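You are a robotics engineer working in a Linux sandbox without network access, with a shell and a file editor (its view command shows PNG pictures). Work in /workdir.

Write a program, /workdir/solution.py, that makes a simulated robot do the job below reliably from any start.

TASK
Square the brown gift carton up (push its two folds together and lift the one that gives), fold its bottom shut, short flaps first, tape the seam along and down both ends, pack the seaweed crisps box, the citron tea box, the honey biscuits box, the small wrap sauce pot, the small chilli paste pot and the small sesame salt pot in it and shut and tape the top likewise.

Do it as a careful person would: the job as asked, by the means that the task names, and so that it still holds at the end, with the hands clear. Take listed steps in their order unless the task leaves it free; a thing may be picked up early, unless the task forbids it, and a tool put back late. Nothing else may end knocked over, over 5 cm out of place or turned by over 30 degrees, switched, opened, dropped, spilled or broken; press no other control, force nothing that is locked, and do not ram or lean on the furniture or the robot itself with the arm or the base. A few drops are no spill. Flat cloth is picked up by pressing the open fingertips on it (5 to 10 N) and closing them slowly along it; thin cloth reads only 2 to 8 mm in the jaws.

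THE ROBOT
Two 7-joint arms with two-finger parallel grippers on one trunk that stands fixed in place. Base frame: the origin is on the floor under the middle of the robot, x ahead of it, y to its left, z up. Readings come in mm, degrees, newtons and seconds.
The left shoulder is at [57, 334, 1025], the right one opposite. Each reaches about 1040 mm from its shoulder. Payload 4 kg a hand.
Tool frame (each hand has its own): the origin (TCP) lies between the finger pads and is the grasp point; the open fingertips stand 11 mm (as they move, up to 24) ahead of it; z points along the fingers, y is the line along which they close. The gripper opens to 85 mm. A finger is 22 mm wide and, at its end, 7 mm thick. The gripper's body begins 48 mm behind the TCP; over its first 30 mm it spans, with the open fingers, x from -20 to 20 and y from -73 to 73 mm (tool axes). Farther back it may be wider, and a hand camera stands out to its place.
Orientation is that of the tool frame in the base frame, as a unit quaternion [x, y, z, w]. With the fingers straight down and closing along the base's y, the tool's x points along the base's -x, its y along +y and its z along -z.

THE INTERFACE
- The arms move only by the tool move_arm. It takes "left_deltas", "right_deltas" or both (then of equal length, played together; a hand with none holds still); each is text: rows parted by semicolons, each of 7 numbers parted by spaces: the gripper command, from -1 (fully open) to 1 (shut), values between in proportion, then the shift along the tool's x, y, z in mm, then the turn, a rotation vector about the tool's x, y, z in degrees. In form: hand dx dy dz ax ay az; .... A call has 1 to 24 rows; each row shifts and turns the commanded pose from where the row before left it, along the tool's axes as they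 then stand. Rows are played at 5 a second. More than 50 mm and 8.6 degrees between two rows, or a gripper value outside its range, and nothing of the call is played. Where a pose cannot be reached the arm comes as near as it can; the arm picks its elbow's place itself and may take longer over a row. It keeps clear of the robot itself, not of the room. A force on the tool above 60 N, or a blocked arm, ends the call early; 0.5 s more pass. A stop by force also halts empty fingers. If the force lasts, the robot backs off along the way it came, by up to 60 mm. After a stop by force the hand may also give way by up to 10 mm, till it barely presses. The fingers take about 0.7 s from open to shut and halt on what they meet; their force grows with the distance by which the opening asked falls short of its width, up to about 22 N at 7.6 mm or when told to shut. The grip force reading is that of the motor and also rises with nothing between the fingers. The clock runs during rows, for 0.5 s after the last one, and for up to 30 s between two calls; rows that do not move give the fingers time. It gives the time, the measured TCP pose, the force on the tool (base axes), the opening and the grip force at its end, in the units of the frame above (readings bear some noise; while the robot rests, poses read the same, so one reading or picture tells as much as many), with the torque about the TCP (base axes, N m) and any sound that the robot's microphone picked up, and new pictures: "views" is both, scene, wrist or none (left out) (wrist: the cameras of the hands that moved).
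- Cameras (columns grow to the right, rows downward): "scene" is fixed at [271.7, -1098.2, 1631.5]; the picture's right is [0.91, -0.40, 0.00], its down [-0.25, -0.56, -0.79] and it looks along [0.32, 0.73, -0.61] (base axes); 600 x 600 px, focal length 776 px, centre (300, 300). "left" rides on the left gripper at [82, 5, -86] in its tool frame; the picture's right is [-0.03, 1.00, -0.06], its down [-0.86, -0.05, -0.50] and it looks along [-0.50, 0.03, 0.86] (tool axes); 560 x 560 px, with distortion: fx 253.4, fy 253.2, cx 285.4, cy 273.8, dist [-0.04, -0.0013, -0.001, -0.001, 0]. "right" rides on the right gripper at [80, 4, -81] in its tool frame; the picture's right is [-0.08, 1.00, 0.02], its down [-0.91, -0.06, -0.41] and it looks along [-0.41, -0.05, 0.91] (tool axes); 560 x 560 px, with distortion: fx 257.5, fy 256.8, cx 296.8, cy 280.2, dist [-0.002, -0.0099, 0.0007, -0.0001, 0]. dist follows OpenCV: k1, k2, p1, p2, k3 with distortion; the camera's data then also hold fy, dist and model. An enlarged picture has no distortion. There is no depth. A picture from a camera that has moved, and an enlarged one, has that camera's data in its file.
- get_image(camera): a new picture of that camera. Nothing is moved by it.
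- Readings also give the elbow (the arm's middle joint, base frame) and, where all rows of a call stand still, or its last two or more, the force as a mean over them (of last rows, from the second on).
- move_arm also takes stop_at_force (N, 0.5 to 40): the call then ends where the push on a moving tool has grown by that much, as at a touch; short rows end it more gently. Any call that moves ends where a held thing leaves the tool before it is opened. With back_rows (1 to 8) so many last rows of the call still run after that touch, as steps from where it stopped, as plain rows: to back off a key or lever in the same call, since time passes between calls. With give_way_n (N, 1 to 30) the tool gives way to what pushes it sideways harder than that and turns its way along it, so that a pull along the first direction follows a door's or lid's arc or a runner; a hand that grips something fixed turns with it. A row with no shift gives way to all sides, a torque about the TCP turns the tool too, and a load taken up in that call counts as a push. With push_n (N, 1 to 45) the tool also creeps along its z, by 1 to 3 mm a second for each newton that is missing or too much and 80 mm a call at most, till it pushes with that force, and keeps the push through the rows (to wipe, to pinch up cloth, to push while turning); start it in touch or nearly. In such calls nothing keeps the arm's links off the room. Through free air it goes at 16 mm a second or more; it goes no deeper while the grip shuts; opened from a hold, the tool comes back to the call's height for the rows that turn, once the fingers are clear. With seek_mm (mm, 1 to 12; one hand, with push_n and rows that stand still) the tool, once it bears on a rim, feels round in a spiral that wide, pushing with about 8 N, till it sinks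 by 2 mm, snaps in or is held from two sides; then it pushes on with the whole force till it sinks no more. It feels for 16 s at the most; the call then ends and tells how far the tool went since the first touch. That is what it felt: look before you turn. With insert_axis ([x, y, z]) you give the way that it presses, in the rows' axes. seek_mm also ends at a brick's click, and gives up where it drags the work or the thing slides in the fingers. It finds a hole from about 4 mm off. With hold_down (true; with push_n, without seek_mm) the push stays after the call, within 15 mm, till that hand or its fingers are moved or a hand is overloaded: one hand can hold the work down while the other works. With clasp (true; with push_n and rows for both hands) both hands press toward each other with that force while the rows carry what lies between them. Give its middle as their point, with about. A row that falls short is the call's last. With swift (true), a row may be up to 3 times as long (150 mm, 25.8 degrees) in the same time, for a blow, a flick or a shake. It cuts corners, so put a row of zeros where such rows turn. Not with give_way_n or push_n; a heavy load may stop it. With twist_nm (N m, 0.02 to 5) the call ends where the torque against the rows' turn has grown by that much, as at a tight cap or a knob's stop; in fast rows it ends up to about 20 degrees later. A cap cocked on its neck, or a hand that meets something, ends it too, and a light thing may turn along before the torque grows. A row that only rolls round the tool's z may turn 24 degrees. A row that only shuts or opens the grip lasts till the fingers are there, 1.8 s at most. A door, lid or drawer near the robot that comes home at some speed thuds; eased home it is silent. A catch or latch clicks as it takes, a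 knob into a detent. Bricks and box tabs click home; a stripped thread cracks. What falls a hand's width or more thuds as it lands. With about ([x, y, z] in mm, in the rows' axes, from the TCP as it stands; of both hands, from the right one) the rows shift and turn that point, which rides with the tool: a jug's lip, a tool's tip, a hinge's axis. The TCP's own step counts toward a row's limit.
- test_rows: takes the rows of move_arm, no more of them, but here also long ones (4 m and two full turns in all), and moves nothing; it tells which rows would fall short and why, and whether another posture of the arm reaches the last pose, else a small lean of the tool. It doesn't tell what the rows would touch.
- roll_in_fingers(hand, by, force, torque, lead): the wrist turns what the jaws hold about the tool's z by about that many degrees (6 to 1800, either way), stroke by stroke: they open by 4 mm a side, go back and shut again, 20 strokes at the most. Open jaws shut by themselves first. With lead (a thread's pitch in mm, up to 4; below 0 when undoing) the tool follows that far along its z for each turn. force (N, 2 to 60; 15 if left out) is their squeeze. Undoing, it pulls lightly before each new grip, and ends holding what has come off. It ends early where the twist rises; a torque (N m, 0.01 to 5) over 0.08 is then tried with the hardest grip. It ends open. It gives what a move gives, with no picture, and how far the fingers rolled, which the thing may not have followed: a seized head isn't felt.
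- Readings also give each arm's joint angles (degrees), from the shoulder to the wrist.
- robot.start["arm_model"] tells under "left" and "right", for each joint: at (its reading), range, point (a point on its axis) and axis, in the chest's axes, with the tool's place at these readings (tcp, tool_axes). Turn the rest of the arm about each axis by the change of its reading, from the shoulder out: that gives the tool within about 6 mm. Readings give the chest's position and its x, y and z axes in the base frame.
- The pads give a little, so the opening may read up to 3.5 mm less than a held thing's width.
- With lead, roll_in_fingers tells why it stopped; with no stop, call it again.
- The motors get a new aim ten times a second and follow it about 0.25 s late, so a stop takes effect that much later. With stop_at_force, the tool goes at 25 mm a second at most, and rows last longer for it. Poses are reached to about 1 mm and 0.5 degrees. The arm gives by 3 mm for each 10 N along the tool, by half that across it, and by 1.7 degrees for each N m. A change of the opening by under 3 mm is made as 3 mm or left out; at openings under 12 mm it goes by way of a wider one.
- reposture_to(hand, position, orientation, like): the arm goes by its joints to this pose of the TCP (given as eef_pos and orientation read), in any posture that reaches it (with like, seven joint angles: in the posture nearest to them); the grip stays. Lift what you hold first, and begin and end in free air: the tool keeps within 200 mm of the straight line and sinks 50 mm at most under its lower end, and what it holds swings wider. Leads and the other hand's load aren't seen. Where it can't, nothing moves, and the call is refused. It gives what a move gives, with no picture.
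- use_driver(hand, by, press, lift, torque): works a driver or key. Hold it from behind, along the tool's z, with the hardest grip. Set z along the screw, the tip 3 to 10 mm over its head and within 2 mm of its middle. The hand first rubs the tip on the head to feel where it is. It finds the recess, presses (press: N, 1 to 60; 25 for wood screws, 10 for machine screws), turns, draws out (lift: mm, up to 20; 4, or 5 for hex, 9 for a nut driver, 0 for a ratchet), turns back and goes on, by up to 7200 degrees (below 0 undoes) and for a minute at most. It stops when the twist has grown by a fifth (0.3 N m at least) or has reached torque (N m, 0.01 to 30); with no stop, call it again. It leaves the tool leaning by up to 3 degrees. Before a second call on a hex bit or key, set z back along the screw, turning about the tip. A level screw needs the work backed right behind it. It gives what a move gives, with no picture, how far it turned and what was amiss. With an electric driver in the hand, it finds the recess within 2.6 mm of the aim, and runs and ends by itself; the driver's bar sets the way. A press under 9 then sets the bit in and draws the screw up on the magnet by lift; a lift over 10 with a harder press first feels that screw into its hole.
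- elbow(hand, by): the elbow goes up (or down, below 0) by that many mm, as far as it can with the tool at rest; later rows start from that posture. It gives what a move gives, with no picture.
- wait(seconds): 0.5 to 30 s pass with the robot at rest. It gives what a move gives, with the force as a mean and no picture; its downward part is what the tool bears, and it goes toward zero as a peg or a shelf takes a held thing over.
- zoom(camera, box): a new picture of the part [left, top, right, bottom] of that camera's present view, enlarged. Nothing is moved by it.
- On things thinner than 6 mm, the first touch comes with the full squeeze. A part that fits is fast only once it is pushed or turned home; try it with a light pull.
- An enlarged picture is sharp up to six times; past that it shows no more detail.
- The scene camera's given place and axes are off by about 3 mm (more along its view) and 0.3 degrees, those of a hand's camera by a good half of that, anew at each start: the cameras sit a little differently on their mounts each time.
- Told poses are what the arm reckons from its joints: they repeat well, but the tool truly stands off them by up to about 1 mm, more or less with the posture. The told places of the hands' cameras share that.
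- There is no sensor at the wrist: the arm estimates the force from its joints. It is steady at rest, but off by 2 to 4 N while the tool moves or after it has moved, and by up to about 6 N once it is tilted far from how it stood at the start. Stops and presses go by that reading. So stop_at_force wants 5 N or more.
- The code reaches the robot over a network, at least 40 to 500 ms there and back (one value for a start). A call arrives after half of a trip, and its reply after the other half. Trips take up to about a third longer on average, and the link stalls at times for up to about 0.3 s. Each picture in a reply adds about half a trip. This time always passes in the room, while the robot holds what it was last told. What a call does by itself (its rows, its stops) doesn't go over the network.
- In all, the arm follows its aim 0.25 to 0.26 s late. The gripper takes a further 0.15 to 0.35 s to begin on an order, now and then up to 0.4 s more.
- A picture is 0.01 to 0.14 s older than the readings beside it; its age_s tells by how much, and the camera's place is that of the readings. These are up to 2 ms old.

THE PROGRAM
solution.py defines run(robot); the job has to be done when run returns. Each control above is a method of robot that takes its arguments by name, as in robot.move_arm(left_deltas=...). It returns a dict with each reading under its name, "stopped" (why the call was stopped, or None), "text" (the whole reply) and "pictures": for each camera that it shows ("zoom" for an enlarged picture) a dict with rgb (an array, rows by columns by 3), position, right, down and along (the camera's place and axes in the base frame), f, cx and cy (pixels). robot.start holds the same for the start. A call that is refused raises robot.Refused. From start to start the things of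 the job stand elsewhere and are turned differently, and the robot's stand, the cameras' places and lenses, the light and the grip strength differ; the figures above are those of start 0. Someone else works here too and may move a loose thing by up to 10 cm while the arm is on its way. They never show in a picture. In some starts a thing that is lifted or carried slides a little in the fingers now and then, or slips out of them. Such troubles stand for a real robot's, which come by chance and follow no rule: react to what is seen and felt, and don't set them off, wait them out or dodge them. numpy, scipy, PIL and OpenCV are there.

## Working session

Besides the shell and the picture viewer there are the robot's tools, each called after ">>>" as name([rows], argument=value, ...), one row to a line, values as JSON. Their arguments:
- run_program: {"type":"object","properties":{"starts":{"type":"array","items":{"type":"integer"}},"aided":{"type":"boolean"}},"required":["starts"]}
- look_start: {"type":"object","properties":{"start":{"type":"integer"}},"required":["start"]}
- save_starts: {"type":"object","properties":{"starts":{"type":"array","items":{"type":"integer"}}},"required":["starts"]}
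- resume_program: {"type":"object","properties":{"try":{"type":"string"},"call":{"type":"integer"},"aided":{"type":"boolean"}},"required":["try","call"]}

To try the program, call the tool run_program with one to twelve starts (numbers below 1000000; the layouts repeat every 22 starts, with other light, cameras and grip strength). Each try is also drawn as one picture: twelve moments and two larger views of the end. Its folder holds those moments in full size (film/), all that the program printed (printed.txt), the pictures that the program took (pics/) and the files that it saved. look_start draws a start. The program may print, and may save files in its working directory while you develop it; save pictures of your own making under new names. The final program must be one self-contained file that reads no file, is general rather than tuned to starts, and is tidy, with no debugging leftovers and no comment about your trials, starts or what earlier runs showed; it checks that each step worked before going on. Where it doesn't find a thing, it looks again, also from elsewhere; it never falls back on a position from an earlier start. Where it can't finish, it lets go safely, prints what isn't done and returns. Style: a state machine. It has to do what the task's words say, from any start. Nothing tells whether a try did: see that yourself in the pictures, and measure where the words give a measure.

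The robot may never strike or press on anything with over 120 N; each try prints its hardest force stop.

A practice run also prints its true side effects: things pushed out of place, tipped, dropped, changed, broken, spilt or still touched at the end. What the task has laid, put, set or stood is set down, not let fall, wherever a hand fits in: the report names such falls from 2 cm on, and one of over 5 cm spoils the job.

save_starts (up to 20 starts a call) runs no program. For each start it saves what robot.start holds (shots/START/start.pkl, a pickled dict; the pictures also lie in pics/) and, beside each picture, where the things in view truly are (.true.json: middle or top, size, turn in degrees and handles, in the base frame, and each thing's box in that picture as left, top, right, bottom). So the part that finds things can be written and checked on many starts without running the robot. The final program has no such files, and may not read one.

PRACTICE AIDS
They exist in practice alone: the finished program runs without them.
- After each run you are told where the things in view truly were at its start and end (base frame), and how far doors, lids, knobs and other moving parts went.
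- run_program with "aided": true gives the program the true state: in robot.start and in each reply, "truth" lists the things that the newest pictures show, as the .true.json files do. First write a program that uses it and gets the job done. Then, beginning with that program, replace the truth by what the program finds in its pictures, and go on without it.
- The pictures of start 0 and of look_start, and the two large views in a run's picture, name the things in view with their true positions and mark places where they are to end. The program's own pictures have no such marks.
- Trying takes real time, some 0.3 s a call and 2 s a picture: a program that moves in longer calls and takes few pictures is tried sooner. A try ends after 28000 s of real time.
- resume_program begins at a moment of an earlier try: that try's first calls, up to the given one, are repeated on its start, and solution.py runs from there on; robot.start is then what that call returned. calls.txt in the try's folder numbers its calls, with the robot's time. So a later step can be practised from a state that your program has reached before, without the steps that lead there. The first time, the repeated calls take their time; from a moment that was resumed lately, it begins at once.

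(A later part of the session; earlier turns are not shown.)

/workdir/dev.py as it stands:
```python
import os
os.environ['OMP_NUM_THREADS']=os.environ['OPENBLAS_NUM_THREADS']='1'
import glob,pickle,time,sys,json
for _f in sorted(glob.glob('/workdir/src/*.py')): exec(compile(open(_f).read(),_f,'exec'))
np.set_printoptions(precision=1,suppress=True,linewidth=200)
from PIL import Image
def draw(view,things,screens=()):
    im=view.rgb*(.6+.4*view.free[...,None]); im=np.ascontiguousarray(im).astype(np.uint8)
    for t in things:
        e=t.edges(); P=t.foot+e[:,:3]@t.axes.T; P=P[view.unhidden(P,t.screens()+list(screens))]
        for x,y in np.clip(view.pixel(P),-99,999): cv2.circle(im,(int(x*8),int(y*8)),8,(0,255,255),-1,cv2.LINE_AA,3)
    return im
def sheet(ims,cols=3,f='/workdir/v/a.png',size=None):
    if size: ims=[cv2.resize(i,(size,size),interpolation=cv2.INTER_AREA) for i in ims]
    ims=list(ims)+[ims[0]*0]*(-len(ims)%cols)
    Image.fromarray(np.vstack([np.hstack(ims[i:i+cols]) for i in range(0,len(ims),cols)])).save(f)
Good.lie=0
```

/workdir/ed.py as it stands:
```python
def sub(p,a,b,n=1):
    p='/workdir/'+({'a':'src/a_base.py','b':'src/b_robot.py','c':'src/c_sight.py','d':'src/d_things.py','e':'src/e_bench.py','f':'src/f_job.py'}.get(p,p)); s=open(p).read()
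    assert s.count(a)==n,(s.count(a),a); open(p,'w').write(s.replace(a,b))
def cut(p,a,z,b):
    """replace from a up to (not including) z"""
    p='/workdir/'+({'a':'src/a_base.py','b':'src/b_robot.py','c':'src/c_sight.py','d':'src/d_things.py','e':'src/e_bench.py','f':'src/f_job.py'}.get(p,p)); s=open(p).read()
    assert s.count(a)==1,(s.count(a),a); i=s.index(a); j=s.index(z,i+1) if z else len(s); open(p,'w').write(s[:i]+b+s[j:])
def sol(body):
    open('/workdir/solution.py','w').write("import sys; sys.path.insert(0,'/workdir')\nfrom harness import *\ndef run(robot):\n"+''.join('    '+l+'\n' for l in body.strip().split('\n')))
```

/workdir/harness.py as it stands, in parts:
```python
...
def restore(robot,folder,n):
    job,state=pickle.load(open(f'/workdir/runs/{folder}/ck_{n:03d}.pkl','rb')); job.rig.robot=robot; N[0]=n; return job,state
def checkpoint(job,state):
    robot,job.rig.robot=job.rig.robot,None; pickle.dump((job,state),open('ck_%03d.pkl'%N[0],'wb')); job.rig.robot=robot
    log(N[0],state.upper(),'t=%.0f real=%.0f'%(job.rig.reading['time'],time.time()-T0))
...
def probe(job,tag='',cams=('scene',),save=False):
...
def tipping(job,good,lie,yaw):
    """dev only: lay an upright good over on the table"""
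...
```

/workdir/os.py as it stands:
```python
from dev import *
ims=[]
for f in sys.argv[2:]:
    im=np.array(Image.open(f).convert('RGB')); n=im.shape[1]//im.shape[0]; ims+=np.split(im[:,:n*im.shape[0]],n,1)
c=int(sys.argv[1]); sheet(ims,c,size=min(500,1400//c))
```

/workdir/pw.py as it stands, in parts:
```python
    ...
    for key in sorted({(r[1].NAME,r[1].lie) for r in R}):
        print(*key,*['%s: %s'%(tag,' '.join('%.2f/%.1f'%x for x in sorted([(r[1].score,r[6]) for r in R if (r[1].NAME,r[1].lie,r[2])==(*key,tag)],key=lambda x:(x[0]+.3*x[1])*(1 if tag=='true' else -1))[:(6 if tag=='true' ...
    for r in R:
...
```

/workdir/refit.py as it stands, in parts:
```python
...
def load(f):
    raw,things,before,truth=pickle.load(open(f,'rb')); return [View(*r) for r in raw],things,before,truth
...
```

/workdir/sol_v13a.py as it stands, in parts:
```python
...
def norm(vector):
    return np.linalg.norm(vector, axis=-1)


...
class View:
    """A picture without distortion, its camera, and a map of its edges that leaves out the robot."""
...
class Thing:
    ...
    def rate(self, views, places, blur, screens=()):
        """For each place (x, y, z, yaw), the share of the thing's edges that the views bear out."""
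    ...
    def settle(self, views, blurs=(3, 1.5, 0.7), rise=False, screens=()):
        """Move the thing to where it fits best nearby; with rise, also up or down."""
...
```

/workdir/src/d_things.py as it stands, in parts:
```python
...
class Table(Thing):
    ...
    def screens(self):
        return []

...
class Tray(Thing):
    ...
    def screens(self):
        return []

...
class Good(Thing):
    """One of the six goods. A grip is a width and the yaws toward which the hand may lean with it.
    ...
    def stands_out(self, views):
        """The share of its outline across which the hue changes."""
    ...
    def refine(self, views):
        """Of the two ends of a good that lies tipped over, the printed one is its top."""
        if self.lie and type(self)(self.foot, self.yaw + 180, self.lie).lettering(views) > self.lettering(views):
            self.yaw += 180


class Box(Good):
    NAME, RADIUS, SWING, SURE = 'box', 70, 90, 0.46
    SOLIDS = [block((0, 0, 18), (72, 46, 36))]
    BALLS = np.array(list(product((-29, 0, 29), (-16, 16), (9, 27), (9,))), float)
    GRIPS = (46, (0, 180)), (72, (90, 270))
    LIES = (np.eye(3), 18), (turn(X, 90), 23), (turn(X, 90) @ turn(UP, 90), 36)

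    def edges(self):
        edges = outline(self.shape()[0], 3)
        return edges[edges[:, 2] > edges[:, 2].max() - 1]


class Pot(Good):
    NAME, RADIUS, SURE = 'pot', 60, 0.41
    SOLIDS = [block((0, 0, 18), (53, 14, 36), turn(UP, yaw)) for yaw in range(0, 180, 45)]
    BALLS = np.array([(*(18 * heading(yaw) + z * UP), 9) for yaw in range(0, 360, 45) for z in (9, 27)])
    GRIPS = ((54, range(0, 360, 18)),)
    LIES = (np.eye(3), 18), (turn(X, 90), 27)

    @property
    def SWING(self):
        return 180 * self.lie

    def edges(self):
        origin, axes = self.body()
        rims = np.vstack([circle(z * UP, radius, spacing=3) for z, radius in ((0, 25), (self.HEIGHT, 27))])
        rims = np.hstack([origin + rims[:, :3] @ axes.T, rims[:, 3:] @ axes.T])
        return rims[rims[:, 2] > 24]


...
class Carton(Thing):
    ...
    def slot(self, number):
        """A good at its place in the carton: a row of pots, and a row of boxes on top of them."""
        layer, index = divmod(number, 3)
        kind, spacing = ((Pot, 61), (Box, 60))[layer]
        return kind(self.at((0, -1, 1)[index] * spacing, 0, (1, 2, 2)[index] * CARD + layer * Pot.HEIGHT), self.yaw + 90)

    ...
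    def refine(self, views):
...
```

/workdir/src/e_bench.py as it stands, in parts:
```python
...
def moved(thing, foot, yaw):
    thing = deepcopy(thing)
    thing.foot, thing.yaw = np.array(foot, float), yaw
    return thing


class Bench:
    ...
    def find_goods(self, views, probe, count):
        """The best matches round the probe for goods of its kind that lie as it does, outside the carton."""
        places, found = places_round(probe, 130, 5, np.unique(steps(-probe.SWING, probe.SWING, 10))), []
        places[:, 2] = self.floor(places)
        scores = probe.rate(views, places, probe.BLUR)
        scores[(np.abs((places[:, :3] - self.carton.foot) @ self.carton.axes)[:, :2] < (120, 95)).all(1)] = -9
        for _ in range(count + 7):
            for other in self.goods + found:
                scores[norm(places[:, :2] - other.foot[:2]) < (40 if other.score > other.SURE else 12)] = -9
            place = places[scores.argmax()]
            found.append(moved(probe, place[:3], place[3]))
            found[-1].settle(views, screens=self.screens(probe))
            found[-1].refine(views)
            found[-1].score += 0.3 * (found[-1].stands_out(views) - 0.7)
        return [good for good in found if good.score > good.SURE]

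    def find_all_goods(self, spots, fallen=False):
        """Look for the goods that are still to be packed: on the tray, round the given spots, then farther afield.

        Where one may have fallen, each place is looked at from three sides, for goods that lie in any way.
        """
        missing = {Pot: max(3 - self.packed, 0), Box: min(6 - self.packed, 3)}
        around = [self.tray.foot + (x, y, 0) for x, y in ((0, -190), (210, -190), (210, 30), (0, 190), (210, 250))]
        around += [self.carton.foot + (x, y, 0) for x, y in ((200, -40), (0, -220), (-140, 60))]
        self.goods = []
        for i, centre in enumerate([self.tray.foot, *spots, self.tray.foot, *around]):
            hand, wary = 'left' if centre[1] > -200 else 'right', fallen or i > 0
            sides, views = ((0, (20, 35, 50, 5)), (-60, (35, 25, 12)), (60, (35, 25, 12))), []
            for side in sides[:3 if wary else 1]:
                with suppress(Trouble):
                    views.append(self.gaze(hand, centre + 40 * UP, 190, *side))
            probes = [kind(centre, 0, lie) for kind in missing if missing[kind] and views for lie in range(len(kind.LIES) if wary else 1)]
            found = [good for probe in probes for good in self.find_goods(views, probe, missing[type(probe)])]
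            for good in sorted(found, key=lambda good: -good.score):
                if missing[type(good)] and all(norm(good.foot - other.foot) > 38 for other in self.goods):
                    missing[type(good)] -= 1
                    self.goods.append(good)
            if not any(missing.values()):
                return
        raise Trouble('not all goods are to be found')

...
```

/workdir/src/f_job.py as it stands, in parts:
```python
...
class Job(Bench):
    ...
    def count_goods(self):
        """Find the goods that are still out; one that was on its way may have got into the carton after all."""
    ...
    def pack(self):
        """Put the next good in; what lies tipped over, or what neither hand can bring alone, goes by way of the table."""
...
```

```bash
cd /workdir && cat > t1.py <<'E'
from dev import *
Good.lie=0
R=pickle.load(open('/tmp/ph.pkl','rb'))
for n in('box','pot'):
    for tag,sel in(('true',lambda d:d<4),('near',lambda d:4<=d<25),('phantom',lambda d:d>=25)):
        for k in (0,.15,.3):
            s=[r[1].score+k*(r[3]-.7) for r in R if r[1].NAME==n and sel(r[2])]
            if s: print(n,tag,k,len(s),np.percentile(s,[0,1,5,25,50,75,95,99,100]).round(2).tolist())
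E
./py t1.py; ls runs/09[12]*/w_*
```

```text
box true 0 243 [0.57, 0.58, 0.6, 0.63, 0.65, 0.68, 0.71, 0.72, 0.73]
box true 0.15 243 [0.61, 0.63, 0.64, 0.67, 0.69, 0.72, 0.75, 0.77, 0.77]
box true 0.3 243 [0.65, 0.67, 0.68, 0.71, 0.74, 0.76, 0.79, 0.81, 0.81]
box near 0 6 [0.36, 0.36, 0.37, 0.44, 0.6, 0.6, 0.61, 0.62, 0.62]
box near 0.15 6 [0.38, 0.38, 0.39, 0.47, 0.64, 0.65, 0.66, 0.66, 0.66]
box near 0.3 6 [0.41, 0.41, 0.41, 0.5, 0.68, 0.69, 0.7, 0.7, 0.7]
box phantom 0 431 [0.22, 0.23, 0.24, 0.27, 0.3, 0.32, 0.38, 0.4, 0.41]
box phantom 0.15 431 [0.17, 0.21, 0.22, 0.26, 0.28, 0.32, 0.37, 0.4, 0.42]
box phantom 0.3 431 [0.1, 0.14, 0.17, 0.24, 0.27, 0.32, 0.38, 0.42, 0.44]
pot true 0 219 [0.47, 0.49, 0.52, 0.57, 0.66, 0.73, 0.76, 0.79, 0.79]
pot true 0.15 219 [0.45, 0.48, 0.53, 0.6, 0.7, 0.76, 0.8, 0.82, 0.84]
pot true 0.3 219 [0.43, 0.46, 0.54, 0.62, 0.73, 0.79, 0.84, 0.86, 0.88]
pot near 0 10 [0.47, 0.47, 0.48, 0.5, 0.53, 0.58, 0.7, 0.78, 0.79]
pot near 0.15 10 [0.45, 0.45, 0.47, 0.49, 0.53, 0.59, 0.74, 0.81, 0.83]
pot near 0.3 10 [0.43, 0.43, 0.45, 0.49, 0.54, 0.61, 0.77, 0.85, 0.87]
pot phantom 0 451 [0.17, 0.19, 0.21, 0.23, 0.25, 0.27, 0.32, 0.34, 0.36]
pot phantom 0.15 451 [0.1, 0.14, 0.17, 0.22, 0.25, 0.28, 0.33, 0.36, 0.37]
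pot phantom 0.3 451 [0.01, 0.06, 0.12, 0.21, 0.25, 0.29, 0.35, 0.39, 0.4]
runs/091_start121/w_290.pkl
runs/091_start121/w_298.pkl
runs/091_start121/w_307.pkl
runs/091_start121/w_315.pkl
runs/091_start121/w_323.pkl
runs/091_start121/w_330.pkl
runs/091_start121/w_337.pkl
runs/091_start121/w_347.pkl
runs/091_start121/w_357.pkl
runs/091_start121/w_367.pkl
runs/091_start121/w_375.pkl
runs/091_start121/w_392.pkl
runs/091_start121/w_402.pkl
runs/091_start121/w_410.pkl
runs/091_start121/w_418.pkl
runs/091_start121/w_426.pkl
runs/091_start121/w_433.pkl
runs/091_start121/w_443.pkl
runs/091_start121/w_453.pkl
runs/091_start121/w_462.pkl
runs/091_start121/w_470.pkl
runs/091_start121/w_485.pkl
runs/091_start121/w_493.pkl
runs/091_start121/w_501.pkl
runs/091_start121/w_509.pkl
runs/091_start121/w_517.pkl
runs/091_start121/w_524.pkl
runs/091_start121/w_534.pkl
runs/091_start121/w_544.pkl
runs/091_start121/w_553.pkl
runs/091_start121/w_561.pkl
runs/091_start121/w_578.pkl
runs/091_start121/w_586.pkl
runs/091_start121/w_594.pkl
runs/091_start121/w_602.pkl
runs/091_start121/w_609.pkl
runs/091_start121/w_616.pkl
runs/091_start121/w_626.pkl
runs/091_start121/w_636.pkl
runs/091_start121/w_645.pkl
runs/091_start121/w_654.pkl
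runs/091_start121/w_671.pkl
runs/091_start121/w_680.pkl
runs/091_start121/w_688.pkl
runs/091_start121/w_696.pkl
runs/091_start121/w_704.pkl
runs/091_start121/w_711.pkl
runs/091_start121/w_720.pkl
runs/091_start121/w_730.pkl
runs/091_start121/w_740.pkl
runs/091_start121/w_749.pkl
runs/092_start121/w_372.pkl
runs/092_start121/w_380.pkl
runs/092_start121/w_388.pkl
runs/092_start121/w_396.pkl
runs/092_start121/w_405.pkl
runs/092_start121/w_412.pkl
runs/092_start121/w_422.pkl
runs/092_start121/w_433.pkl
runs/092_start121/w_442.pkl
runs/092_start121/w_450.pkl
```

```bash
cd /workdir && python3 - <<'E'
from ed import *
sub('e',"""            found[-1].score += 0.3 * (found[-1].stands_out(views) - 0.7)
""","""            if probe.lie:
                found[-1].score += min(found[-1].stands_out(views) - 0.8, 0.05)
""")
sub('d',"'pot', 60, 0.41","'pot', 60, 0.39")
E
cat py; sed -i 's/(x\[0\]+.3\*x\[1\])/x[0]/' pw.py; time ./py pw.py runs/095*/w_3* runs/094*/w_* runs/092*/w_3* runs/091*/w_[23]*
```

```text
#!/bin/bash
cd /workdir; PYTHONPATH=/workdir:$PYTHONPATH python3 "$@"
box 0 on box0: 0.49/1.0 0.48/1.0 on pot0: 0.29/0.5 0.29/0.6 on pot1: 0.24/0.5 0.24/0.4 phantom: 0.29/0.2 0.29/0.2 true: 0.44/0.9 0.45/0.9 0.45/0.9 0.48/1.0 0.48/1.0 0.49/1.0
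box 1 on box0: 0.47/0.9 0.46/0.9
box 2 true: 0.55/1.0 0.55/1.0 0.56/1.0 0.57/1.0
pot 0 on box0: 0.24/0.8 0.24/0.8 on pot0: 0.24/0.5 0.23/0.4 on pot1: 0.24/0.4 0.24/0.4 phantom: 0.25/0.1 0.25/0.1 true: 0.43/0.5 0.44/0.5 0.44/0.5 0.48/0.7 0.48/0.7 0.48/0.7
pot 1 on box0: 0.25/0.8 0.23/0.8 phantom: 0.32/0.6 0.22/0.5 true: 0.40/0.8 0.47/1.0 0.47/0.8 0.48/1.0
094_start121/w_372.pkl box 2 0.55 d=1.8 letters 0.12 -0.03 out 0.98
094_start121/w_380.pkl box 2 0.57 d=1.5 letters 0.13 -0.03 out 0.98
094_start121/w_388.pkl pot 1 0.47 d=3.4 letters 0.00 -0.01 out 0.99
092_start121/w_372.pkl box 2 0.56 d=1.6 letters 0.12 -0.02 out 0.98
092_start121/w_380.pkl box 2 0.55 d=1.6 letters 0.12 -0.04 out 0.99
092_start121/w_388.pkl pot 1 0.48 d=3.4 letters 0.00 -0.03 out 0.99
091_start121/w_298.pkl pot 1 0.40 d=3.8 letters 0.00 -0.09 out 0.78
091_start121/w_315.pkl pot 1 0.47 d=3.8 letters 0.00 -0.08 out 0.84
real	2m11.888s
user	3m38.199s
sys	0m16.006s
```

```bash
cd /workdir && python3 - <<'E'
from ed import *
sub('d',"'pot', 60, 0.39","'pot', 60, 0.38")
sub('d',"'box', 70, 90, 0.46","'box', 70, 90, 0.44")
E
cat runs/095_start128/solution.py; echo; cat runs/094_start121/solution.py; echo; cat runs/094_start121/log.txt; echo; cat runs/091_start121/solution.py; grep -n "DROPPED\|PACK\|COUNT" runs/091_start121/log.txt runs/092_start121/log.txt | head -30; cat dev.py | head -20; tail -3 runs/094_start121/calls.txt
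```

```text
import sys; sys.path.insert(0,'/workdir')
from harness import *
def run(robot):
    dropping_goods(robot,(2,6,9),shares=(.3,.3,.3))
    steps_of(robot,resume=('084_start128',231),troubles=7,until='fold_short_flaps')

import sys; sys.path.insert(0,'/workdir')
from harness import *
def run(robot):
    job,_=restore(robot,'084_start121',235); sync(job,robot,361); job.find_carton(); job.packed=1; job.way_back=True
    fg=job.find_goods
    def f(views,probe,count):
        if len(job.goods)==4: raise Trouble('enough')
        return fg(views,probe,count)
    job.find_goods=f
    try: job.find_all_goods([],True)
    except Trouble as e: log(e)
    del job.find_goods; job.packed=2
    for i in range(7):
        if job.packed==4: job.packed=5
        if job.packed==6: break
        checkpoint(job,'pack')
        try: job.pack()
        except Trouble as e: log('FAILED',e); break
        log([(t['name'][:12],t['centre'],t.get('tilt')) for t in robot.get_image(camera='scene')['truth'] if t['name'][-3:] in('box','pot') and 'goal' not in t['name'] and t['centre'][1]>-200]); N[0]+=1

   365 locate carton [662.2 -320.7 741.8] -91.1 s=0.32 n=2 f=-2 c=93 err [1.2 -0.7 -2.2] lb=89.8 lw=87.6 rw=87.6
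   396 goods box2 0.59 err [-1.3 0.4 -1.2] -46; pot0 0.58 err [-2. 0.9 -1.2] 15; box0 0.52 err [-0.2 1.9 -1.2] 0; pot1 0.50 err [-0.5 3.1 0.8] 61;
enough
396 PACK t=1036 real=1634
   400 STRAY 5 right pack:653 [-41. 37. -16. 103. 11. -5. 93.] [-41. 37. -15. 103. 16. -5. 88.]
   404 confirm pot [778.2 -48.7 745.8] -72.8 s=0.67 err [-1.8 0.3 -1.2] -27
   413 confirm carton [661.2 -320. 741.8] -91.2 s=0.24 n=2 f=-2 c=93 err [0.2 0. -2.2] bb=90 rb=89.8 rw=87.6
   419 packed True pot [662.6 -380.7 748.8] -7.1 s=0.69 err [1.6 -0.7 -2.2] 9
[('seaweed cris', [731.0, 15.0, 783.0], 90), ('citron tea b', [700.0, -63.0, 771.0], 7), ('small wrap s', [687.0, -149.0, 770.0], 88)]
420 PACK t=1097 real=1725
   425 confirm box [700.6 -64.7 745.8] -41.6 s=0.69 err [0.6 -1.7 -1.2] -2
   438 confirm carton [656.6 -320.7 741.8] -91.2 s=0.30 n=2 f=-2 c=93 err [-4.4 -0.7 -2.2] fb=90.1 lw=87.6 rw=87.6
   444 packed True box [654.8 -320.4 781.3] -0.2 s=0.64 err [-2.2 -0.4 -1.7] -0
[('seaweed cris', [731.0, 15.0, 783.0], 90), ('small wrap s', [687.0, -149.0, 770.0], 88)]
445 PACK t=1151 real=1807
FAILED the hands have no room or reach for the next box

import sys; sys.path.insert(0,'/workdir')
from harness import *
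def run(robot):
    dropping_goods(robot,(0,5,9),shares=(.45,.3,.35))
    steps_of(robot,resume=('084_start121',235),troubles=9,until='fold_short_flaps')
runs/091_start121/log.txt:1:235 PACK t=662 real=1
runs/091_start121/log.txt:4:DROPPED 253 small wrap sauce pot from [-160.6 36.6 223.2] to [-118.9 -7.9 28.2] tilt 88
runs/091_start121/log.txt:6:253 !PACK t=709 real=52
runs/091_start121/log.txt:13:279 COUNT_GOODS t=777 real=128
runs/091_start121/log.txt:17:375 !COUNT_GOODS t=1123 real=495
runs/091_start121/log.txt:20:379 COUNT_GOODS t=1134 real=507
runs/091_start121/log.txt:25:470 !COUNT_GOODS t=1448 real=830
runs/091_start121/log.txt:28:474 COUNT_GOODS t=1460 real=841
runs/091_start121/log.txt:32:561 !COUNT_GOODS t=1768 real=1107
runs/091_start121/log.txt:35:565 COUNT_GOODS t=1779 real=1116
runs/091_start121/log.txt:39:654 !COUNT_GOODS t=2096 real=1367
runs/091_start121/log.txt:42:658 COUNT_GOODS t=2108 real=1376
runs/091_start121/log.txt:48:749 !COUNT_GOODS t=2422 real=1623
runs/091_start121/log.txt:51:753 COUNT_GOODS t=2433 real=1632
runs/091_start121/log.txt:52:753 COUNT_GOODS t=2433 real=1632
runs/092_start121/log.txt:4:450 PACK t=1238 real=433
import os
os.environ['OMP_NUM_THREADS']=os.environ['OPENBLAS_NUM_THREADS']='1'
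import glob,pickle,time,sys,json
for _f in sorted(glob.glob('/workdir/src/*.py')): exec(compile(open(_f).read(),_f,'exec'))
np.set_printoptions(precision=1,suppress=True,linewidth=200)
from PIL import Image
def draw(view,things,screens=()):
    im=view.rgb*(.6+.4*view.free[...,None]); im=np.ascontiguousarray(im).astype(np.uint8)
    for t in things:
        e=t.edges(); P=t.foot+e[:,:3]@t.axes.T; P=P[view.unhidden(P,t.screens()+list(screens))]
        for x,y in np.clip(view.pixel(P),-99,999): cv2.circle(im,(int(x*8),int(y*8)),8,(0,255,255),-1,cv2.LINE_AA,3)
    return im
def sheet(ims,cols=3,f='/workdir/v/a.png',size=None):
    if size: ims=[cv2.resize(i,(size,size),interpolation=cv2.INTER_AREA) for i in ims]
    ims=list(ims)+[ims[0]*0]*(-len(ims)%cols)
    Image.fromarray(np.vstack([np.hstack(ims[i:i+cols]) for i in range(0,len(ims),cols)])).save(f)
Good.lie=0
443 1151.2 s move_arm
444 1151.6 s zoom
445 1152.3 s get_image
```

```bash
cd /workdir && cp runs/095_start128/solution.py solution.py
```

```text
(no output)
```

>>> resume_program(try="084_start128", call=231, aided=true)

```text
start 128: the program ran to its end; ended at 2928 s after 729 calls; force stops 0; side effects: none; picture: runs/096_start128/film.png
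truly, at the start (base frame, mm): seaweed crisps box middle [736.0, 261.0, 759.0], turned 1.0 degrees; brown gift carton inside top [669.0, -49.0, 821.0], turned -106.0 degrees; citron tea box middle [760.0, 342.0, 759.0], turned 149.0 degrees; honey biscuits box middle [704.0, 197.0, 759.0], turned 10.0 degrees; small wrap sauce pot middle [641.0, 278.0, 759.0], turned 87.0 degrees; small chilli paste pot middle [626.0, 195.0, 759.0], turned 41.0 degrees; small sesame salt pot middle [674.0, 353.0, 759.0], turned 82.0 degrees; goods tray middle [694.0, 273.0, 743.0], turned 164.0 degrees; brown gift carton back bottom flap middle [580.0, -190.0, 749.0], turned to 0.0 degrees (shut 90.0, open 0.0); brown gift carton front bottom flap middle [624.0, -36.0, 739.0], turned to 0.0 degrees (shut 90.0, open 0.0); brown gift carton left bottom flap middle [635.0, -13.0, 746.0], turned to 0.0 degrees (shut 90.0, open 0.0); brown gift carton right bottom flap middle [577.0, -215.0, 742.0], turned to -0.0 degrees (shut 90.0, open 0.0)
truly, at the end (base frame, mm): brown gift carton middle [712.0, -188.0, 785.0], turned -85.0 degrees; seaweed crisps box middle [736.0, 261.0, 759.0], turned 1.0 degrees; citron tea box middle [760.0, 342.0, 759.0], turned 149.0 degrees; honey biscuits box middle [686.0, 174.0, 764.0], turned 6.0 degrees; small wrap sauce pot middle [626.0, -135.0, 763.0], turned 55.0 degrees; small chilli paste pot middle [630.0, -199.0, 759.0], turned -97.0 degrees; brown gift carton back top flap middle [551.0, -208.0, 871.0], turned to 1.3 degrees (shut 90.0, open 0.0); brown gift carton back wall middle [550.0, -209.0, 785.0], turned to 92.4 degrees (shut 90.0, open 0.0); brown gift carton left top flap middle [622.0, -92.0, 867.0], turned to -0.0 degrees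 (shut 90.0, open 0.0); brown gift carton right top flap middle [640.0, -305.0, 867.0], turned to 0.0 degrees (shut 90.0, open 0.0); brown gift carton back bottom flap middle [590.0, -205.0, 739.0], turned to 90.2 degrees (shut 90.0, open 0.0); brown gift carton left wall middle [622.0, -92.0, 785.0], turned to 87.6 degrees (shut 90.0, open 0.0); brown gift carton left bottom flap middle [627.0, -132.0, 743.0], turned to 89.9 degrees (shut 90.0, open 0.0); brown gift carton right wall middle [640.0, -305.0, 785.0], turned to 87.6 degrees (shut 90.0, open 0.0); brown gift carton right bottom flap middle [635.0, -265.0, 743.0], turned to 89.9 degrees (shut 90.0, open 0.0); brown gift carton front top flap middle [712.0, -188.0, 871.0], turned to -0.2 degrees (shut 90.0, open 0.0)
truly, parts that move: brown gift carton back bottom flap turns from 90 (shut) to 0 (open) degrees: 0 at the start, 0 to 90.2 on the way, 90.2 at the end; brown gift carton front bottom flap turns from 90 (shut) to 0 (open) degrees: 0 at the start, 0 to 90.2 on the way, 90.2 at the end; brown gift carton left bottom flap turns from 90 (shut) to 0 (open) degrees: 0 at the start, 0 to 89.9 on the way, 89.9 at the end; brown gift carton right bottom flap turns from 90 (shut) to 0 (open) degrees: -0 at the start, -0 to 89.9 on the way, 89.9 at the end; brown gift carton right top flap turns from 90 (shut) to 0 (open) degrees: 0 at the start, 0 to 0 on the way, 0 at the end; brown gift carton back top flap turns from 90 (shut) to 0 (open) degrees: 1.3 at the start, 1.3 to 1.3 on the way, 1.3 at the end; brown gift carton right wall turns from 90 (shut) to 0 (open) degrees: 87.6 at the start, 87.6 to 87.6 on the way, 87.6 at the end; brown gift carton back wall turns from 90 (shut) to 0 (open) degrees: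 92.4 at the start, 92.4 to 92.4 on the way, 92.4 at the end
```

```bash
cd /workdir && grep -v "confirm\|locate" runs/096_start128/log.txt | cut -c1-220 | head -70
```

```text
231 PACK t=636 real=1
   232 STRAY 6 left pack:660 [-71. 10. -44. 94. -0. 66. 28.] [-66. 9. -38. 94. -2. 66. 29.]
   251 packed True pot [638.5 -131.3 739.6] 23.2 s=0.56 err [-1.5 -3.3 -1.4] -60
251 PACK t=685 real=50
267 PACK t=733 real=100
   281 pack:662 heard: thud
DROPPED 285 small wrap sauce pot from [-172.7 -40.8 185.4] to [-183. -52.3 18.9] tilt 0
FAILED 285 Trouble('dropped') pack:662 reach:63 approach:291 travel:156
285 !PACK t=774 real=144
286 INSPECT t=778 real=145
293 COUNT_GOODS t=793 real=160
   296 packed False pot [635.7 -79. 743.1] 1.4 s=0.09 err [-4.3 49. 2.1] -82
   312 goods pot0 0.66 err [0.3 0.1 -0.9] 67; box0 0.60 err [0.3 -0.1 -0.9] -1; box0 0.56 err [-0.4 -0.4 -0.9] -0; box0 0.55 err [0.1 -0.4 -0.9] 0; pot0 0.44 err [-1.7 0.9 -0.9] -19;
312 BRING_BACK t=863 real=239
325 INSPECT t=900 real=278
333 COUNT_GOODS t=914 real=295
   335 packed False pot [623.7 -149.4 743.1] 28.5 s=0.08 err [-6.3 49.6 2.1] -55
   345 STRAY 6 left count_goods:624 [12. -0. -16. 123. -2. 23. 4.] [17. -0. -10. 123. -4. 23. 5.]
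   351 goods pot0 0.68 err [0.3 0.4 -0.9] -83; box0 0.63 err [-0.2 0.4 -0.9] -1; box0 0.60 err [-0.2 -0.1 -0.9] 0; box0 0.58 err [-0.4 0.1 -0.9] -0; pot0 0.45 err [-1.9 1.1 -0.9] 40;
351 PACK t=983 real=367
   353 STRAY 14 left pack:660 [-25. -0. -23. 135. -64. 8. 14.] [-11. -1. -9. 136. -64. 8. 13.]
   354 STRAY 6 left pack:660 [-51. 7. -20. 94. -6. 66. 33.] [-46. 7. -14. 94. -7. 66. 34.]
   356 STRAY 8 right pack:660 [50. 2. 43. 135. 58. -2. 71.] [42. 2. 36. 134. 59. -2. 70.]
   374 packed True pot [623.8 -136.8 743.1] 6.9 s=0.47 err [-2.2 -1.8 -1.9] -48
374 PACK t=1043 real=436
   386 STRAY 8 right pack:662 [-3. 2. -12. 111. 83. 1. 67.] [4. 2. -4. 111. 84. 0. 66.]
394 PACK t=1098 real=499
   416 packed True pot [636.4 -261.4 743.1] 13.9 s=0.59 err [1.4 -0.4 -1.9] 35
416 PACK t=1151 real=563
DROPPED 441 honey biscuits box from [-354.2 82.6 110.4] to [-366.5 86.2 27.9] tilt 8
FAILED 441 Trouble('dropped') pack:662 reach:63 approach:291 travel:156
441 !PACK t=1191 real=612
442 INSPECT t=1194 real=613
448 COUNT_GOODS t=1207 real=628
   450 packed False box [640.7 -200.6 775.6] 6.5 s=0.24 err [-45.3 -374.6 34.6] 1
   522 STRAY 5 right count_goods:624 [-63. -0. -53. 123. -2. 23. 3.] [-58. -0. -48. 123. -3. 24. 4.]
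   536 STRAY 5 right count_goods:624 [-69. 11. -43. 93. 1. 66. 27.] [-65. 10. -38. 93. -1. 66. 28.]
   REFUSED reposture_to left [63. 44. -7. 80. -107. -44. 74.] [95. 43. 9. 77. -137. -76. 63.]
   REFUSED reposture_to left [78. 44. -1. 78. -121. -61. 67.] [95. 43. 9. 77. -137. -76. 63.]
   REFUSED reposture_to left [84. 43. 2. 78. -126. -67. 65.] [95. 43. 9. 77. -137. -76. 63.]
   542 goods box0 0.62 err [0.1 -0.1 -0.9] -1; box0 0.58 err [-0.2 -0.4 -0.9] 0;
FAILED 542 Trouble('not all goods are to be found') count_goods:624 fa:165 find_all_goods:202
542 !COUNT_GOODS t=1532 real=1021
542 INSPECT t=1532 real=1021
549 COUNT_GOODS t=1558 real=1047
   552 packed False box [641.8 -199.9 775.6] 3.4 s=0.26 err [-44.2 -373.9 34.6] -3
   569 STRAY 9 left count_goods:624 [50. 21. 28. 101. -52. -1. 33.] [50. 21. 27. 101. -44. -1. 24.]
   622 STRAY 5 right count_goods:624 [-63. 0. -53. 123. -2. 23. 3.] [-57. 0. -48. 123. -2. 23. 2.]
   REFUSED reposture_to right [-54. 8. -20. 129. 79. -27. -29.] [-68. 10. -42. 95. 6. 60. 23.]
   REFUSED reposture_to left [73. 42. -4. 83. -117. -63. 71.] [95. 43. 9. 77. -137. -76. 63.]
   REFUSED reposture_to left [83. 42. 1. 80. -126. -70. 66.] [95. 43. 9. 77. -137. -76. 63.]
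   642 goods box0 0.61 err [0.3 0.1 -0.9] -1; box0 0.58 err [-0.2 -0.1 -0.9] 0;
FAILED 642 Trouble('not all goods are to be found') count_goods:624 fa:165 find_all_goods:202
642 !COUNT_GOODS t=1877 real=1390
642 INSPECT t=1877 real=1390
649 COUNT_GOODS t=1904 real=1415
   652 packed False box [641.1 -200.6 775.6] 7.1 s=0.24 err [-44.9 -374.6 34.6] 1
   722 STRAY 7 right count_goods:624 [-63. -0. -53. 123. -2. 23. 3.] [-56. -0. -47. 123. -1. 23. 2.]
   REFUSED reposture_to left [75. 25. -7. 102. -127. -46. 78.] [95. 43. 9. 77. -137. -76. 63.]
   REFUSED reposture_to left [83. 33. -2. 91. -130. -60. 70.] [95. 43. 9. 77. -137. -76. 63.]
   REFUSED reposture_to left [88. 38. 2. 84. -132. -69. 66.] [95. 43. 9. 77. -137. -76. 63.]
   742 goods box0 0.62 err [0.1 0.1 -0.9] -1; box0 0.58 err [-0.2 -0.4 -0.9] 0;
FAILED 742 Trouble('not all goods are to be found') count_goods:624 fa:165 find_all_goods:202
742 !COUNT_GOODS t=2225 real=1765
742 INSPECT t=2225 real=1765
   745 STRAY 6 left inspect:63 [-51. 7. -20. 94. -6. 66. 33.] [-46. 7. -14. 94. -7. 66. 34.]
749 COUNT_GOODS t=2252 real=1791
   752 packed False box [640.8 -200.6 775.6] 7.0 s=0.25 err [-45.2 -374.6 34.6] 1
   802 STRAY 6 left count_goods:624 [6. 6. 5. 123. -99. -19. 81.] [1. 6. -1. 123. -99. -20. 82.]
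   805 STRAY 5 left count_goods:624 [5. 38. 10. 73. -48. 6. 25.] [4. 38. 10. 73. -43. 5. 20.]
```

```bash
cd /workdir && ls runs/096*/w_* | head -8 | tr '\n' ' '; cat > t1.py <<'E'
from dev import *
f=sys.argv[1]
raws,things,probe,T=pickle.load(open(f,'rb')); V=[View(*r) for r in raws]
t=T['honey biscuits box']; print(t)
ims=[]
for rise in (False,True):
    g=Box([*t['centre'][:2],740],t['yaw']); print(g.settle(V,rise=rise),g.foot,g.yaw,[g.rate([v],np.append(g.foot,g.yaw)[None],.7) for v in V],g.stands_out(V))
    ims+=[draw(v,[g]) for v in V]
    print([deepcopy(g).settle([v],(1.5,.7)) for v in V])
sheet(ims,3,size=450)
E
./py t1.py $(ls runs/096*/w_45*)
```

```text
runs/096_start128/w_304.pkl runs/096_start128/w_312.pkl runs/096_start128/w_343.pkl runs/096_start128/w_351.pkl runs/096_start128/w_458.pkl runs/096_start128/w_467.pkl runs/096_start128/w_476.pkl runs/096_start128/w_485.pkl {'name': 'honey biscuits box', 'centre': [686.0, 174.0, 764.0], 'size': [72.0, 46.0, 36.0], 'yaw': 6.0, 'tilt': 8, 'foot_top_z': [741.0, 787.0]}
0.371481314191274 [687.5 176.9 740. ] 7.046783241035501 [array([0.4]), array([0.2]), array([0.5])] 0.7378640776699029
[np.float64(0.5435405332634983), np.float64(0.3940955786902081), np.float64(0.5353895609729152)]
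0.45924890176885835 [686.5 176.3 743.6] 6.682684722414457 [array([0.5]), array([0.4]), array([0.4])] 0.8899521531100478
[np.float64(0.5445972478216551), np.float64(0.5080631048270936), np.float64(0.4617754797958645)]
```

View /workdir/v/a.png

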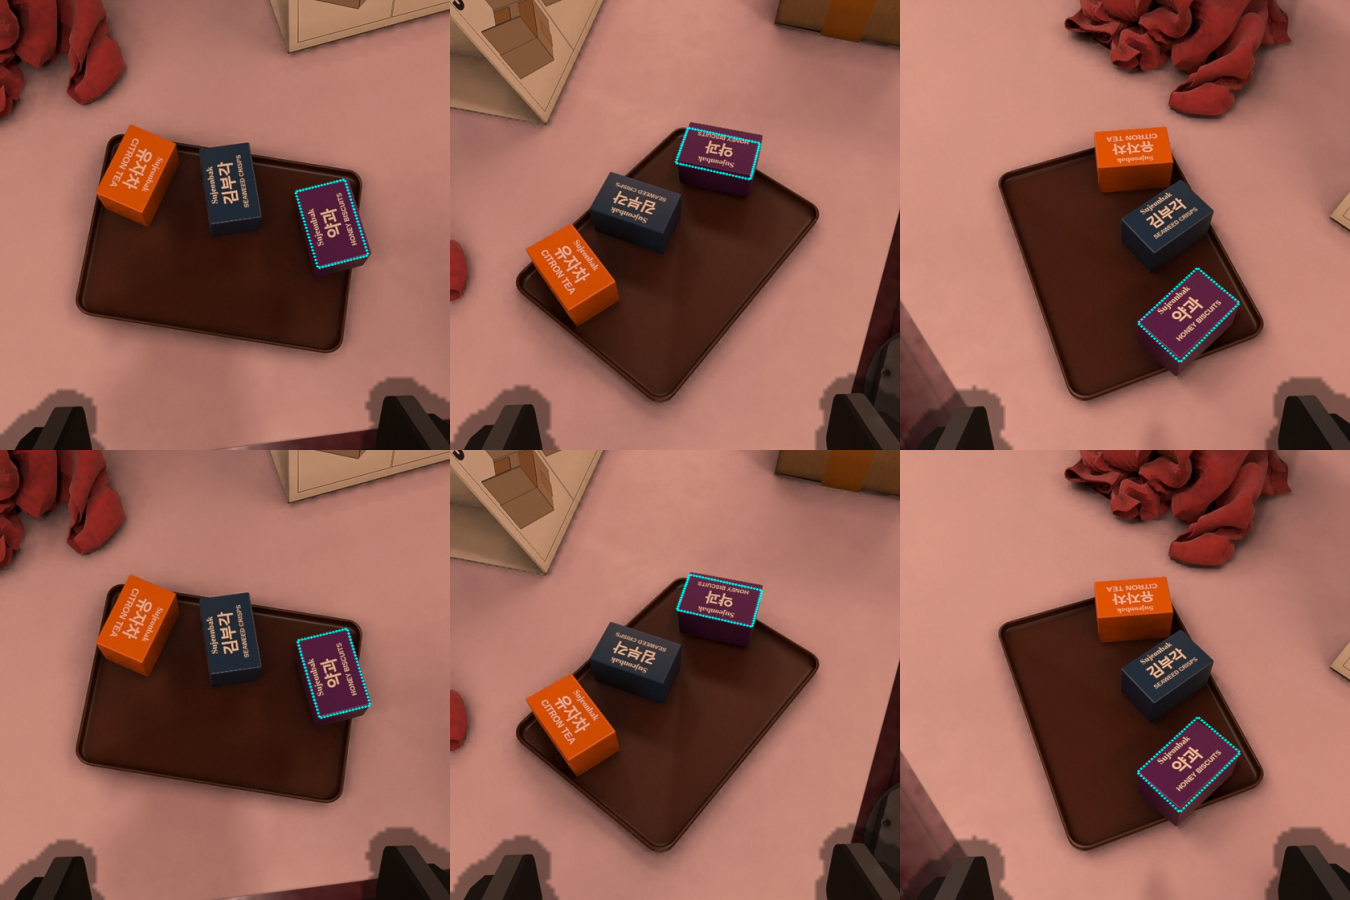

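```bash
cd /workdir && python3 - <<'E'
from ed import *
cut('e',"            found.append(moved(probe, place[:3], place[3]))","    def find_all_goods",'''            good = moved(probe, place[:3], place[3])
            good.settle(views, rise=len(views) > 1, screens=self.screens(probe))
            good.refine(views)
            good.score += min(good.stands_out(views) - 0.8, 0.05) if good.lie else 0.025 * (len(views) - 1)
            good.score *= -6 < good.foot[2] - place[2] < 12
            scores[norm(places[:, :2] - place[:2]) < 12] = -9
            found.append(good)
        return [good for good in found if good.score > good.SURE]

''')
E
time ./py pw.py runs/096*/w_[34]* runs/095*/w_30* runs/094*/w_* runs/092*/w_3* runs/091*/w_29* runs/091*/w_31*
```

```text
box 0 on box0: 0.31/0.6 0.31/0.6 on pot0: 0.35/0.6 0.32/0.8 on pot1: 0.29/0.5 0.25/0.7 phantom: 0.30/0.5 0.28/0.2 true: 0.51/0.8 0.51/0.9 0.53/1.0 0.54/1.0 0.54/1.0 0.54/1.0
box 1 on box0: 0.52/0.9 0.43/0.9
box 2 true: 0.68/1.0 0.69/1.0 0.69/1.0 0.70/1.0
pot 0 on box0: 0.32/0.8 0.32/0.8 on box1: 0.21/0.4 0.21/0.4 on pot1: 0.31/0.5 0.30/0.5 phantom: 0.30/0.1 0.24/0.0 true: 0.49/0.5 0.50/0.5 0.59/0.8 0.62/0.8 0.71/0.9 0.72/0.9
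pot 1 on box0: 0.25/0.8 phantom: 0.30/0.6 true: 0.45/0.8 0.52/0.9 0.57/1.0 0.58/1.0
094_start121/w_372.pkl box 2 0.68 d=3.5 letters 0.13 -0.02 out 0.99
094_start121/w_380.pkl box 2 0.70 d=3.4 letters 0.15 -0.02 out 0.99
094_start121/w_388.pkl pot 1 0.58 d=5.1 letters 0.00 -0.01 out 0.97
092_start121/w_372.pkl box 2 0.69 d=3.4 letters 0.13 -0.02 out 1.00
092_start121/w_380.pkl box 2 0.69 d=3.4 letters 0.14 -0.03 out 0.99
092_start121/w_388.pkl pot 1 0.57 d=4.9 letters 0.00 -0.03 out 0.99
091_start121/w_298.pkl pot 1 0.45 d=4.5 letters 0.00 -0.09 out 0.80
091_start121/w_315.pkl pot 1 0.52 d=4.6 letters 0.00 -0.08 out 0.90
real	1m57.795s
user	3m27.071s
sys	0m9.554s
```

```bash
cd /workdir && python3 - <<'E'
from ed import *
cut('e',"        for _ in range(count + 7):","    def find_all_goods",'''        for _ in range(count + 7):
            for other in self.goods + found:
                scores[norm(places[:, :2] - other.foot[:2]) < 40] = -9
            place = places[scores.argmax()]
            scores[norm(places[:, :2] - place[:2]) < 12] = -9
            good = moved(probe, place[:3], place[3])
            good.settle(views, rise=len(views) > 1, screens=self.screens(probe))
            good.refine(views)
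            good.score += min(good.stands_out(views) - 0.8, 0.05) if good.lie else 0.025 * (len(views) - 1)
            if good.score > good.SURE and -6 < good.foot[2] - place[2] < 12:
                good.foot[2] = max(good.foot[2], place[2])
                found.append(good)
        return found

''')
sol('''
job,_=restore(robot,'084_start128',231)
def where(): log([(t['name'][:12],t['centre'],t.get('tilt')) for c in ('scene','left') for t in robot.get_image(camera=c)['truth'] if t['name'][-3:] in('box','pot') and 'goal' not in t['name'] and t.get('tilt')]); N[0]+=2
for kind,lie in ((Pot,1),(Box,1),(Box,2)):
    while not isinstance(job.carton.slot(job.packed),kind): checkpoint(job,'pack'); job.pack()
    good=min((g for g in job.goods if isinstance(g,kind)),key=lambda g:g.foot[1])
    s=tipping(job,good,lie,0); log('TIPPED',s and (s.foot,s.yaw)); where()
    checkpoint(job,'count_goods'); job.count_goods(); n=job.packed
    while any(g.lie for g in job.goods) or job.packed==n:
        checkpoint(job,'pack'); job.pack(); where()
''')
E
```

```text
(no output)
```

>>> resume_program(try="084_start128", call=231, aided=true)

```text
start 128: the program crashed; ended at 1654 s after 368 calls; force stops 0; side effects: none; picture: runs/097_start128/film.png
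truly, at the start (base frame, mm): seaweed crisps box middle [736.0, 261.0, 759.0], turned 1.0 degrees; brown gift carton inside top [669.0, -49.0, 821.0], turned -106.0 degrees; citron tea box middle [760.0, 342.0, 759.0], turned 149.0 degrees; honey biscuits box middle [704.0, 197.0, 759.0], turned 10.0 degrees; small wrap sauce pot middle [641.0, 278.0, 759.0], turned 87.0 degrees; small chilli paste pot middle [626.0, 195.0, 759.0], turned 41.0 degrees; small sesame salt pot middle [674.0, 353.0, 759.0], turned 82.0 degrees; goods tray middle [694.0, 273.0, 743.0], turned 164.0 degrees; brown gift carton back bottom flap middle [580.0, -190.0, 749.0], turned to 0.0 degrees (shut 90.0, open 0.0); brown gift carton front bottom flap middle [624.0, -36.0, 739.0], turned to 0.0 degrees (shut 90.0, open 0.0); brown gift carton left bottom flap middle [635.0, -13.0, 746.0], turned to 0.0 degrees (shut 90.0, open 0.0); brown gift carton right bottom flap middle [577.0, -215.0, 742.0], turned to -0.0 degrees (shut 90.0, open 0.0)
truly, at the end (base frame, mm): brown gift carton middle [722.0, -119.0, 785.0], turned -85.0 degrees; seaweed crisps box middle [567.0, 82.0, 773.0], turned 67.0 degrees; citron tea box middle [760.0, 342.0, 759.0], turned 149.0 degrees; honey biscuits box middle [641.0, -123.0, 802.0], turned 5.0 degrees; small wrap sauce pot middle [634.0, -66.0, 763.0], turned -176.0 degrees; brown gift carton back top flap middle [561.0, -139.0, 871.0], turned to 1.3 degrees (shut 90.0, open 0.0); brown gift carton right top flap middle [650.0, -236.0, 867.0], turned to 0.0 degrees (shut 90.0, open 0.0); brown gift carton back wall middle [560.0, -139.0, 785.0], turned to 92.4 degrees (shut 90.0, open 0.0); brown gift carton right wall middle [650.0, -236.0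, 785.0], turned to 87.6 degrees (shut 90.0, open 0.0); red tape gun middle [783.0, -426.0, 766.0], turned 48.0 degrees; brown gift carton left top flap middle [632.0, -23.0, 867.0], turned to -0.0 degrees (shut 90.0, open 0.0); brown gift carton back bottom flap middle [600.0, -136.0, 739.0], turned to 90.2 degrees (shut 90.0, open 0.0); brown gift carton left wall middle [632.0, -23.0, 785.0], turned to 87.6 degrees (shut 90.0, open 0.0); brown gift carton left bottom flap middle [637.0, -63.0, 743.0], turned to 89.9 degrees (shut 90.0, open 0.0); brown gift carton front top flap middle [722.0, -119.0, 871.0], turned to -0.2 degrees (shut 90.0, open 0.0)
truly, parts that move: brown gift carton back bottom flap turns from 90 (shut) to 0 (open) degrees: 0 at the start, 0 to 90.2 on the way, 90.2 at the end; brown gift carton front bottom flap turns from 90 (shut) to 0 (open) degrees: 0 at the start, 0 to 90.2 on the way, 90.2 at the end; brown gift carton left bottom flap turns from 90 (shut) to 0 (open) degrees: 0 at the start, 0 to 89.9 on the way, 89.9 at the end; brown gift carton right bottom flap turns from 90 (shut) to 0 (open) degrees: -0 at the start, -0 to 89.9 on the way, 89.9 at the end; brown gift carton right top flap turns from 90 (shut) to 0 (open) degrees: 0 at the start, 0 to 0 on the way, 0 at the end; brown gift carton back top flap turns from 90 (shut) to 0 (open) degrees: 1.3 at the start, 1.3 to 1.3 on the way, 1.3 at the end; brown gift carton right wall turns from 90 (shut) to 0 (open) degrees: 87.6 at the start, 87.6 to 87.6 on the way, 87.6 at the end; brown gift carton back wall turns from 90 (shut) to 0 (open) degrees: 92.4 at the start, 92.4 to 92.4 on the way, 92.4 at the end
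Traceback (most recent call last):
  File "solution.py", line 10, in run
    checkpoint(job,'count_goods'); job.count_goods(); n=job.packed
                                   ~~~~~~~~~~~~~~~^^
  File "/workdir/src/f_job.py", line 624, in count_goods
    self.find_all_goods([good.foot for good in self.goods if norm(good.foot - self.tray.foot) > 130], bool(self.way_back))
    ~~~~~~~~~~~~~~~~~~~^^^^^^^^^^^^^^^^^^^^^^^^^^^^^^^^^^^^^^^^^^^^^^^^^^^^^^^^^^^^^^^^^^^^^^^^^^^^^^^^^^^^^^^^^^^^^^^^^^^
  File "/workdir/harness.py", line 165, in fa
    try: return _fa(s,*a)
                ~~~^^^^^^
  File "/workdir/src/e_bench.py", line 205, in find_all_goods
    raise Trouble('not all goods are to be found')
dev.Trouble: not all goods are to be found
```

```bash
cd /workdir && grep -v "STRAY\|confirm carton" runs/097_start128/log.txt | cut -c1-220 | head -70
```

```text
   234 confirm pot [625.6 195.5 740.1] 33.0 s=0.68 err [-0.4 0.5 -0.9] -8
   REFUSED reposture_to left [45. 48. 10. 106. -98. -45. 35.] [53. 35. 41. 108. -43. 21. 92.]
TIPPED (array([567.6, 80. , 736.1]), -50.59967434333805)
[('small chilli', [566.0, 79.0, 764.0], 88), ('small chilli', [566.0, 79.0, 764.0], 88)]
250 COUNT_GOODS t=677 real=55
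   254 packed False pot [641.4 -134.5 739.6] 8.2 s=0.16 err [75.4 -213.5 6.6] 74
   272 goods pot0 0.72 err [0.3 0.1 -0.4] -77; box0 0.66 err [0.8 -0.1 -0.9] -1; pot0 0.65 err [-0.4 0.4 -0.9] -89; box0 0.64 err [-0.4 -0.4 -0.2] 0; box0 0.64 err [-0.4 -0.1 0.1] -0; pot1 0.60 err [0.8 0.3 3.1] 15;
272 PACK t=756 real=148
   277 confirm pot [568.1 80. 736.1] -50.1 s=0.65 err [2.1 1. 3.1] 16
[]
292 PACK t=804 real=207
   298 confirm pot [569. 85.3 736.1] -63.6 s=0.61 err [-1. 3.3 -0.9] 51
   313 packed True pot [640.3 -128. 739.6] -8.5 s=0.62 err [-2.7 -2. -1.4] -3
[('small chilli', [643.0, -126.0, 761.0], 4), ('small chilli', [643.0, -126.0, 761.0], 4)]
315 PACK t=860 real=268
   319 confirm pot [639.9 276.8 740.1] -10.7 s=0.66 err [-1.1 -1.2 -0.9] 82
334 PACK t=914 real=334
   341 confirm pot [565.5 83.4 736.1] -58.1 s=0.49 err [-0.5 3.4 -0.9] 83
   356 packed True pot [632.1 -68.4 743.1] 2.2 s=0.49 err [-1.9 -2.4 -1.9] -2
356 PACK t=972 real=402
   361 confirm pot [672.8 351.8 740.6] 10.0 s=0.67 err [-1.2 -1.2 -0.4] -72
374 PACK t=1021 real=459
   REFUSED reposture_to left [10. 59. -46. 63. -140. -82. -1.] [-27. 17. -67. 125. -83. -45. 13.]
   382 confirm pot [566.1 81.8 736.1] -35.8 s=0.54 err [0.1 2.8 -0.9] -63
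   397 packed True pot [647.4 -192.3 743.1] -0.8 s=0.58 err [1.4 -0.3 -1.9] 25
   400 confirm box [705.4 196.1 741.1] 9.7 s=0.61 err [1.4 -0.9 0.1] -0
TIPPED (array([565.9, 79.9, 736.1]), -50.50578040286334)
[('honey biscui', [567.0, 81.0, 760.0], 90), ('small chilli', [643.0, -126.0, 761.0], 4), ('honey biscui', [567.0, 81.0, 760.0], 90), ('small chilli', [643.0, -126.0, 761.0], 4)]
424 COUNT_GOODS t=1122 real=580
   428 packed False box [627.7 -133.9 775.6] 11.1 s=0.23 err [60.7 -214.9 38.6] 62
   445 goods box0 0.66 err [0.1 0.1 -0.9] -1; box0 0.65 err [-0.7 -0.4 -0.2] 0; box0 0.44 err [-4.6 -3.8 10.1] 0;
445 PACK t=1192 real=656
   450 confirm box [564.3 77.5 747.1] -49.5 s=0.27 err [-2.7 -3.5 10.1] 1
   474 packed True box [642.2 -121.3 775.6] 5.1 s=0.44 err [1.2 1.7 -2.4] 0
[('honey biscui', [641.0, -123.0, 802.0], 94), ('small chilli', [643.0, -126.0, 761.0], 4), ('honey biscui', [641.0, -123.0, 802.0], 94), ('small chilli', [643.0, -126.0, 761.0], 4)]
   479 confirm box [736.4 261.6 740.8] 1.1 s=0.66 err [0.4 0.6 -0.2] 0
TIPPED (array([566.5, 80.8, 736.1]), -50.485241645305535)
[('seaweed cris', [567.0, 82.0, 773.0], 90), ('honey biscui', [641.0, -123.0, 802.0], 94), ('small chilli', [643.0, -126.0, 761.0], 4), ('seaweed cris', [567.0, 82.0, 773.0], 90), ('honey biscui', [641.0, -123.0, 802.0],
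498 COUNT_GOODS t=1303 real=797
   502 packed False box [647.2 -78.6 779.1] 2.8 s=0.24 err [6.2 44.4 1.1] -2
   597 goods box0 0.63 err [0.6 -0.1 -0.9] -1;
```

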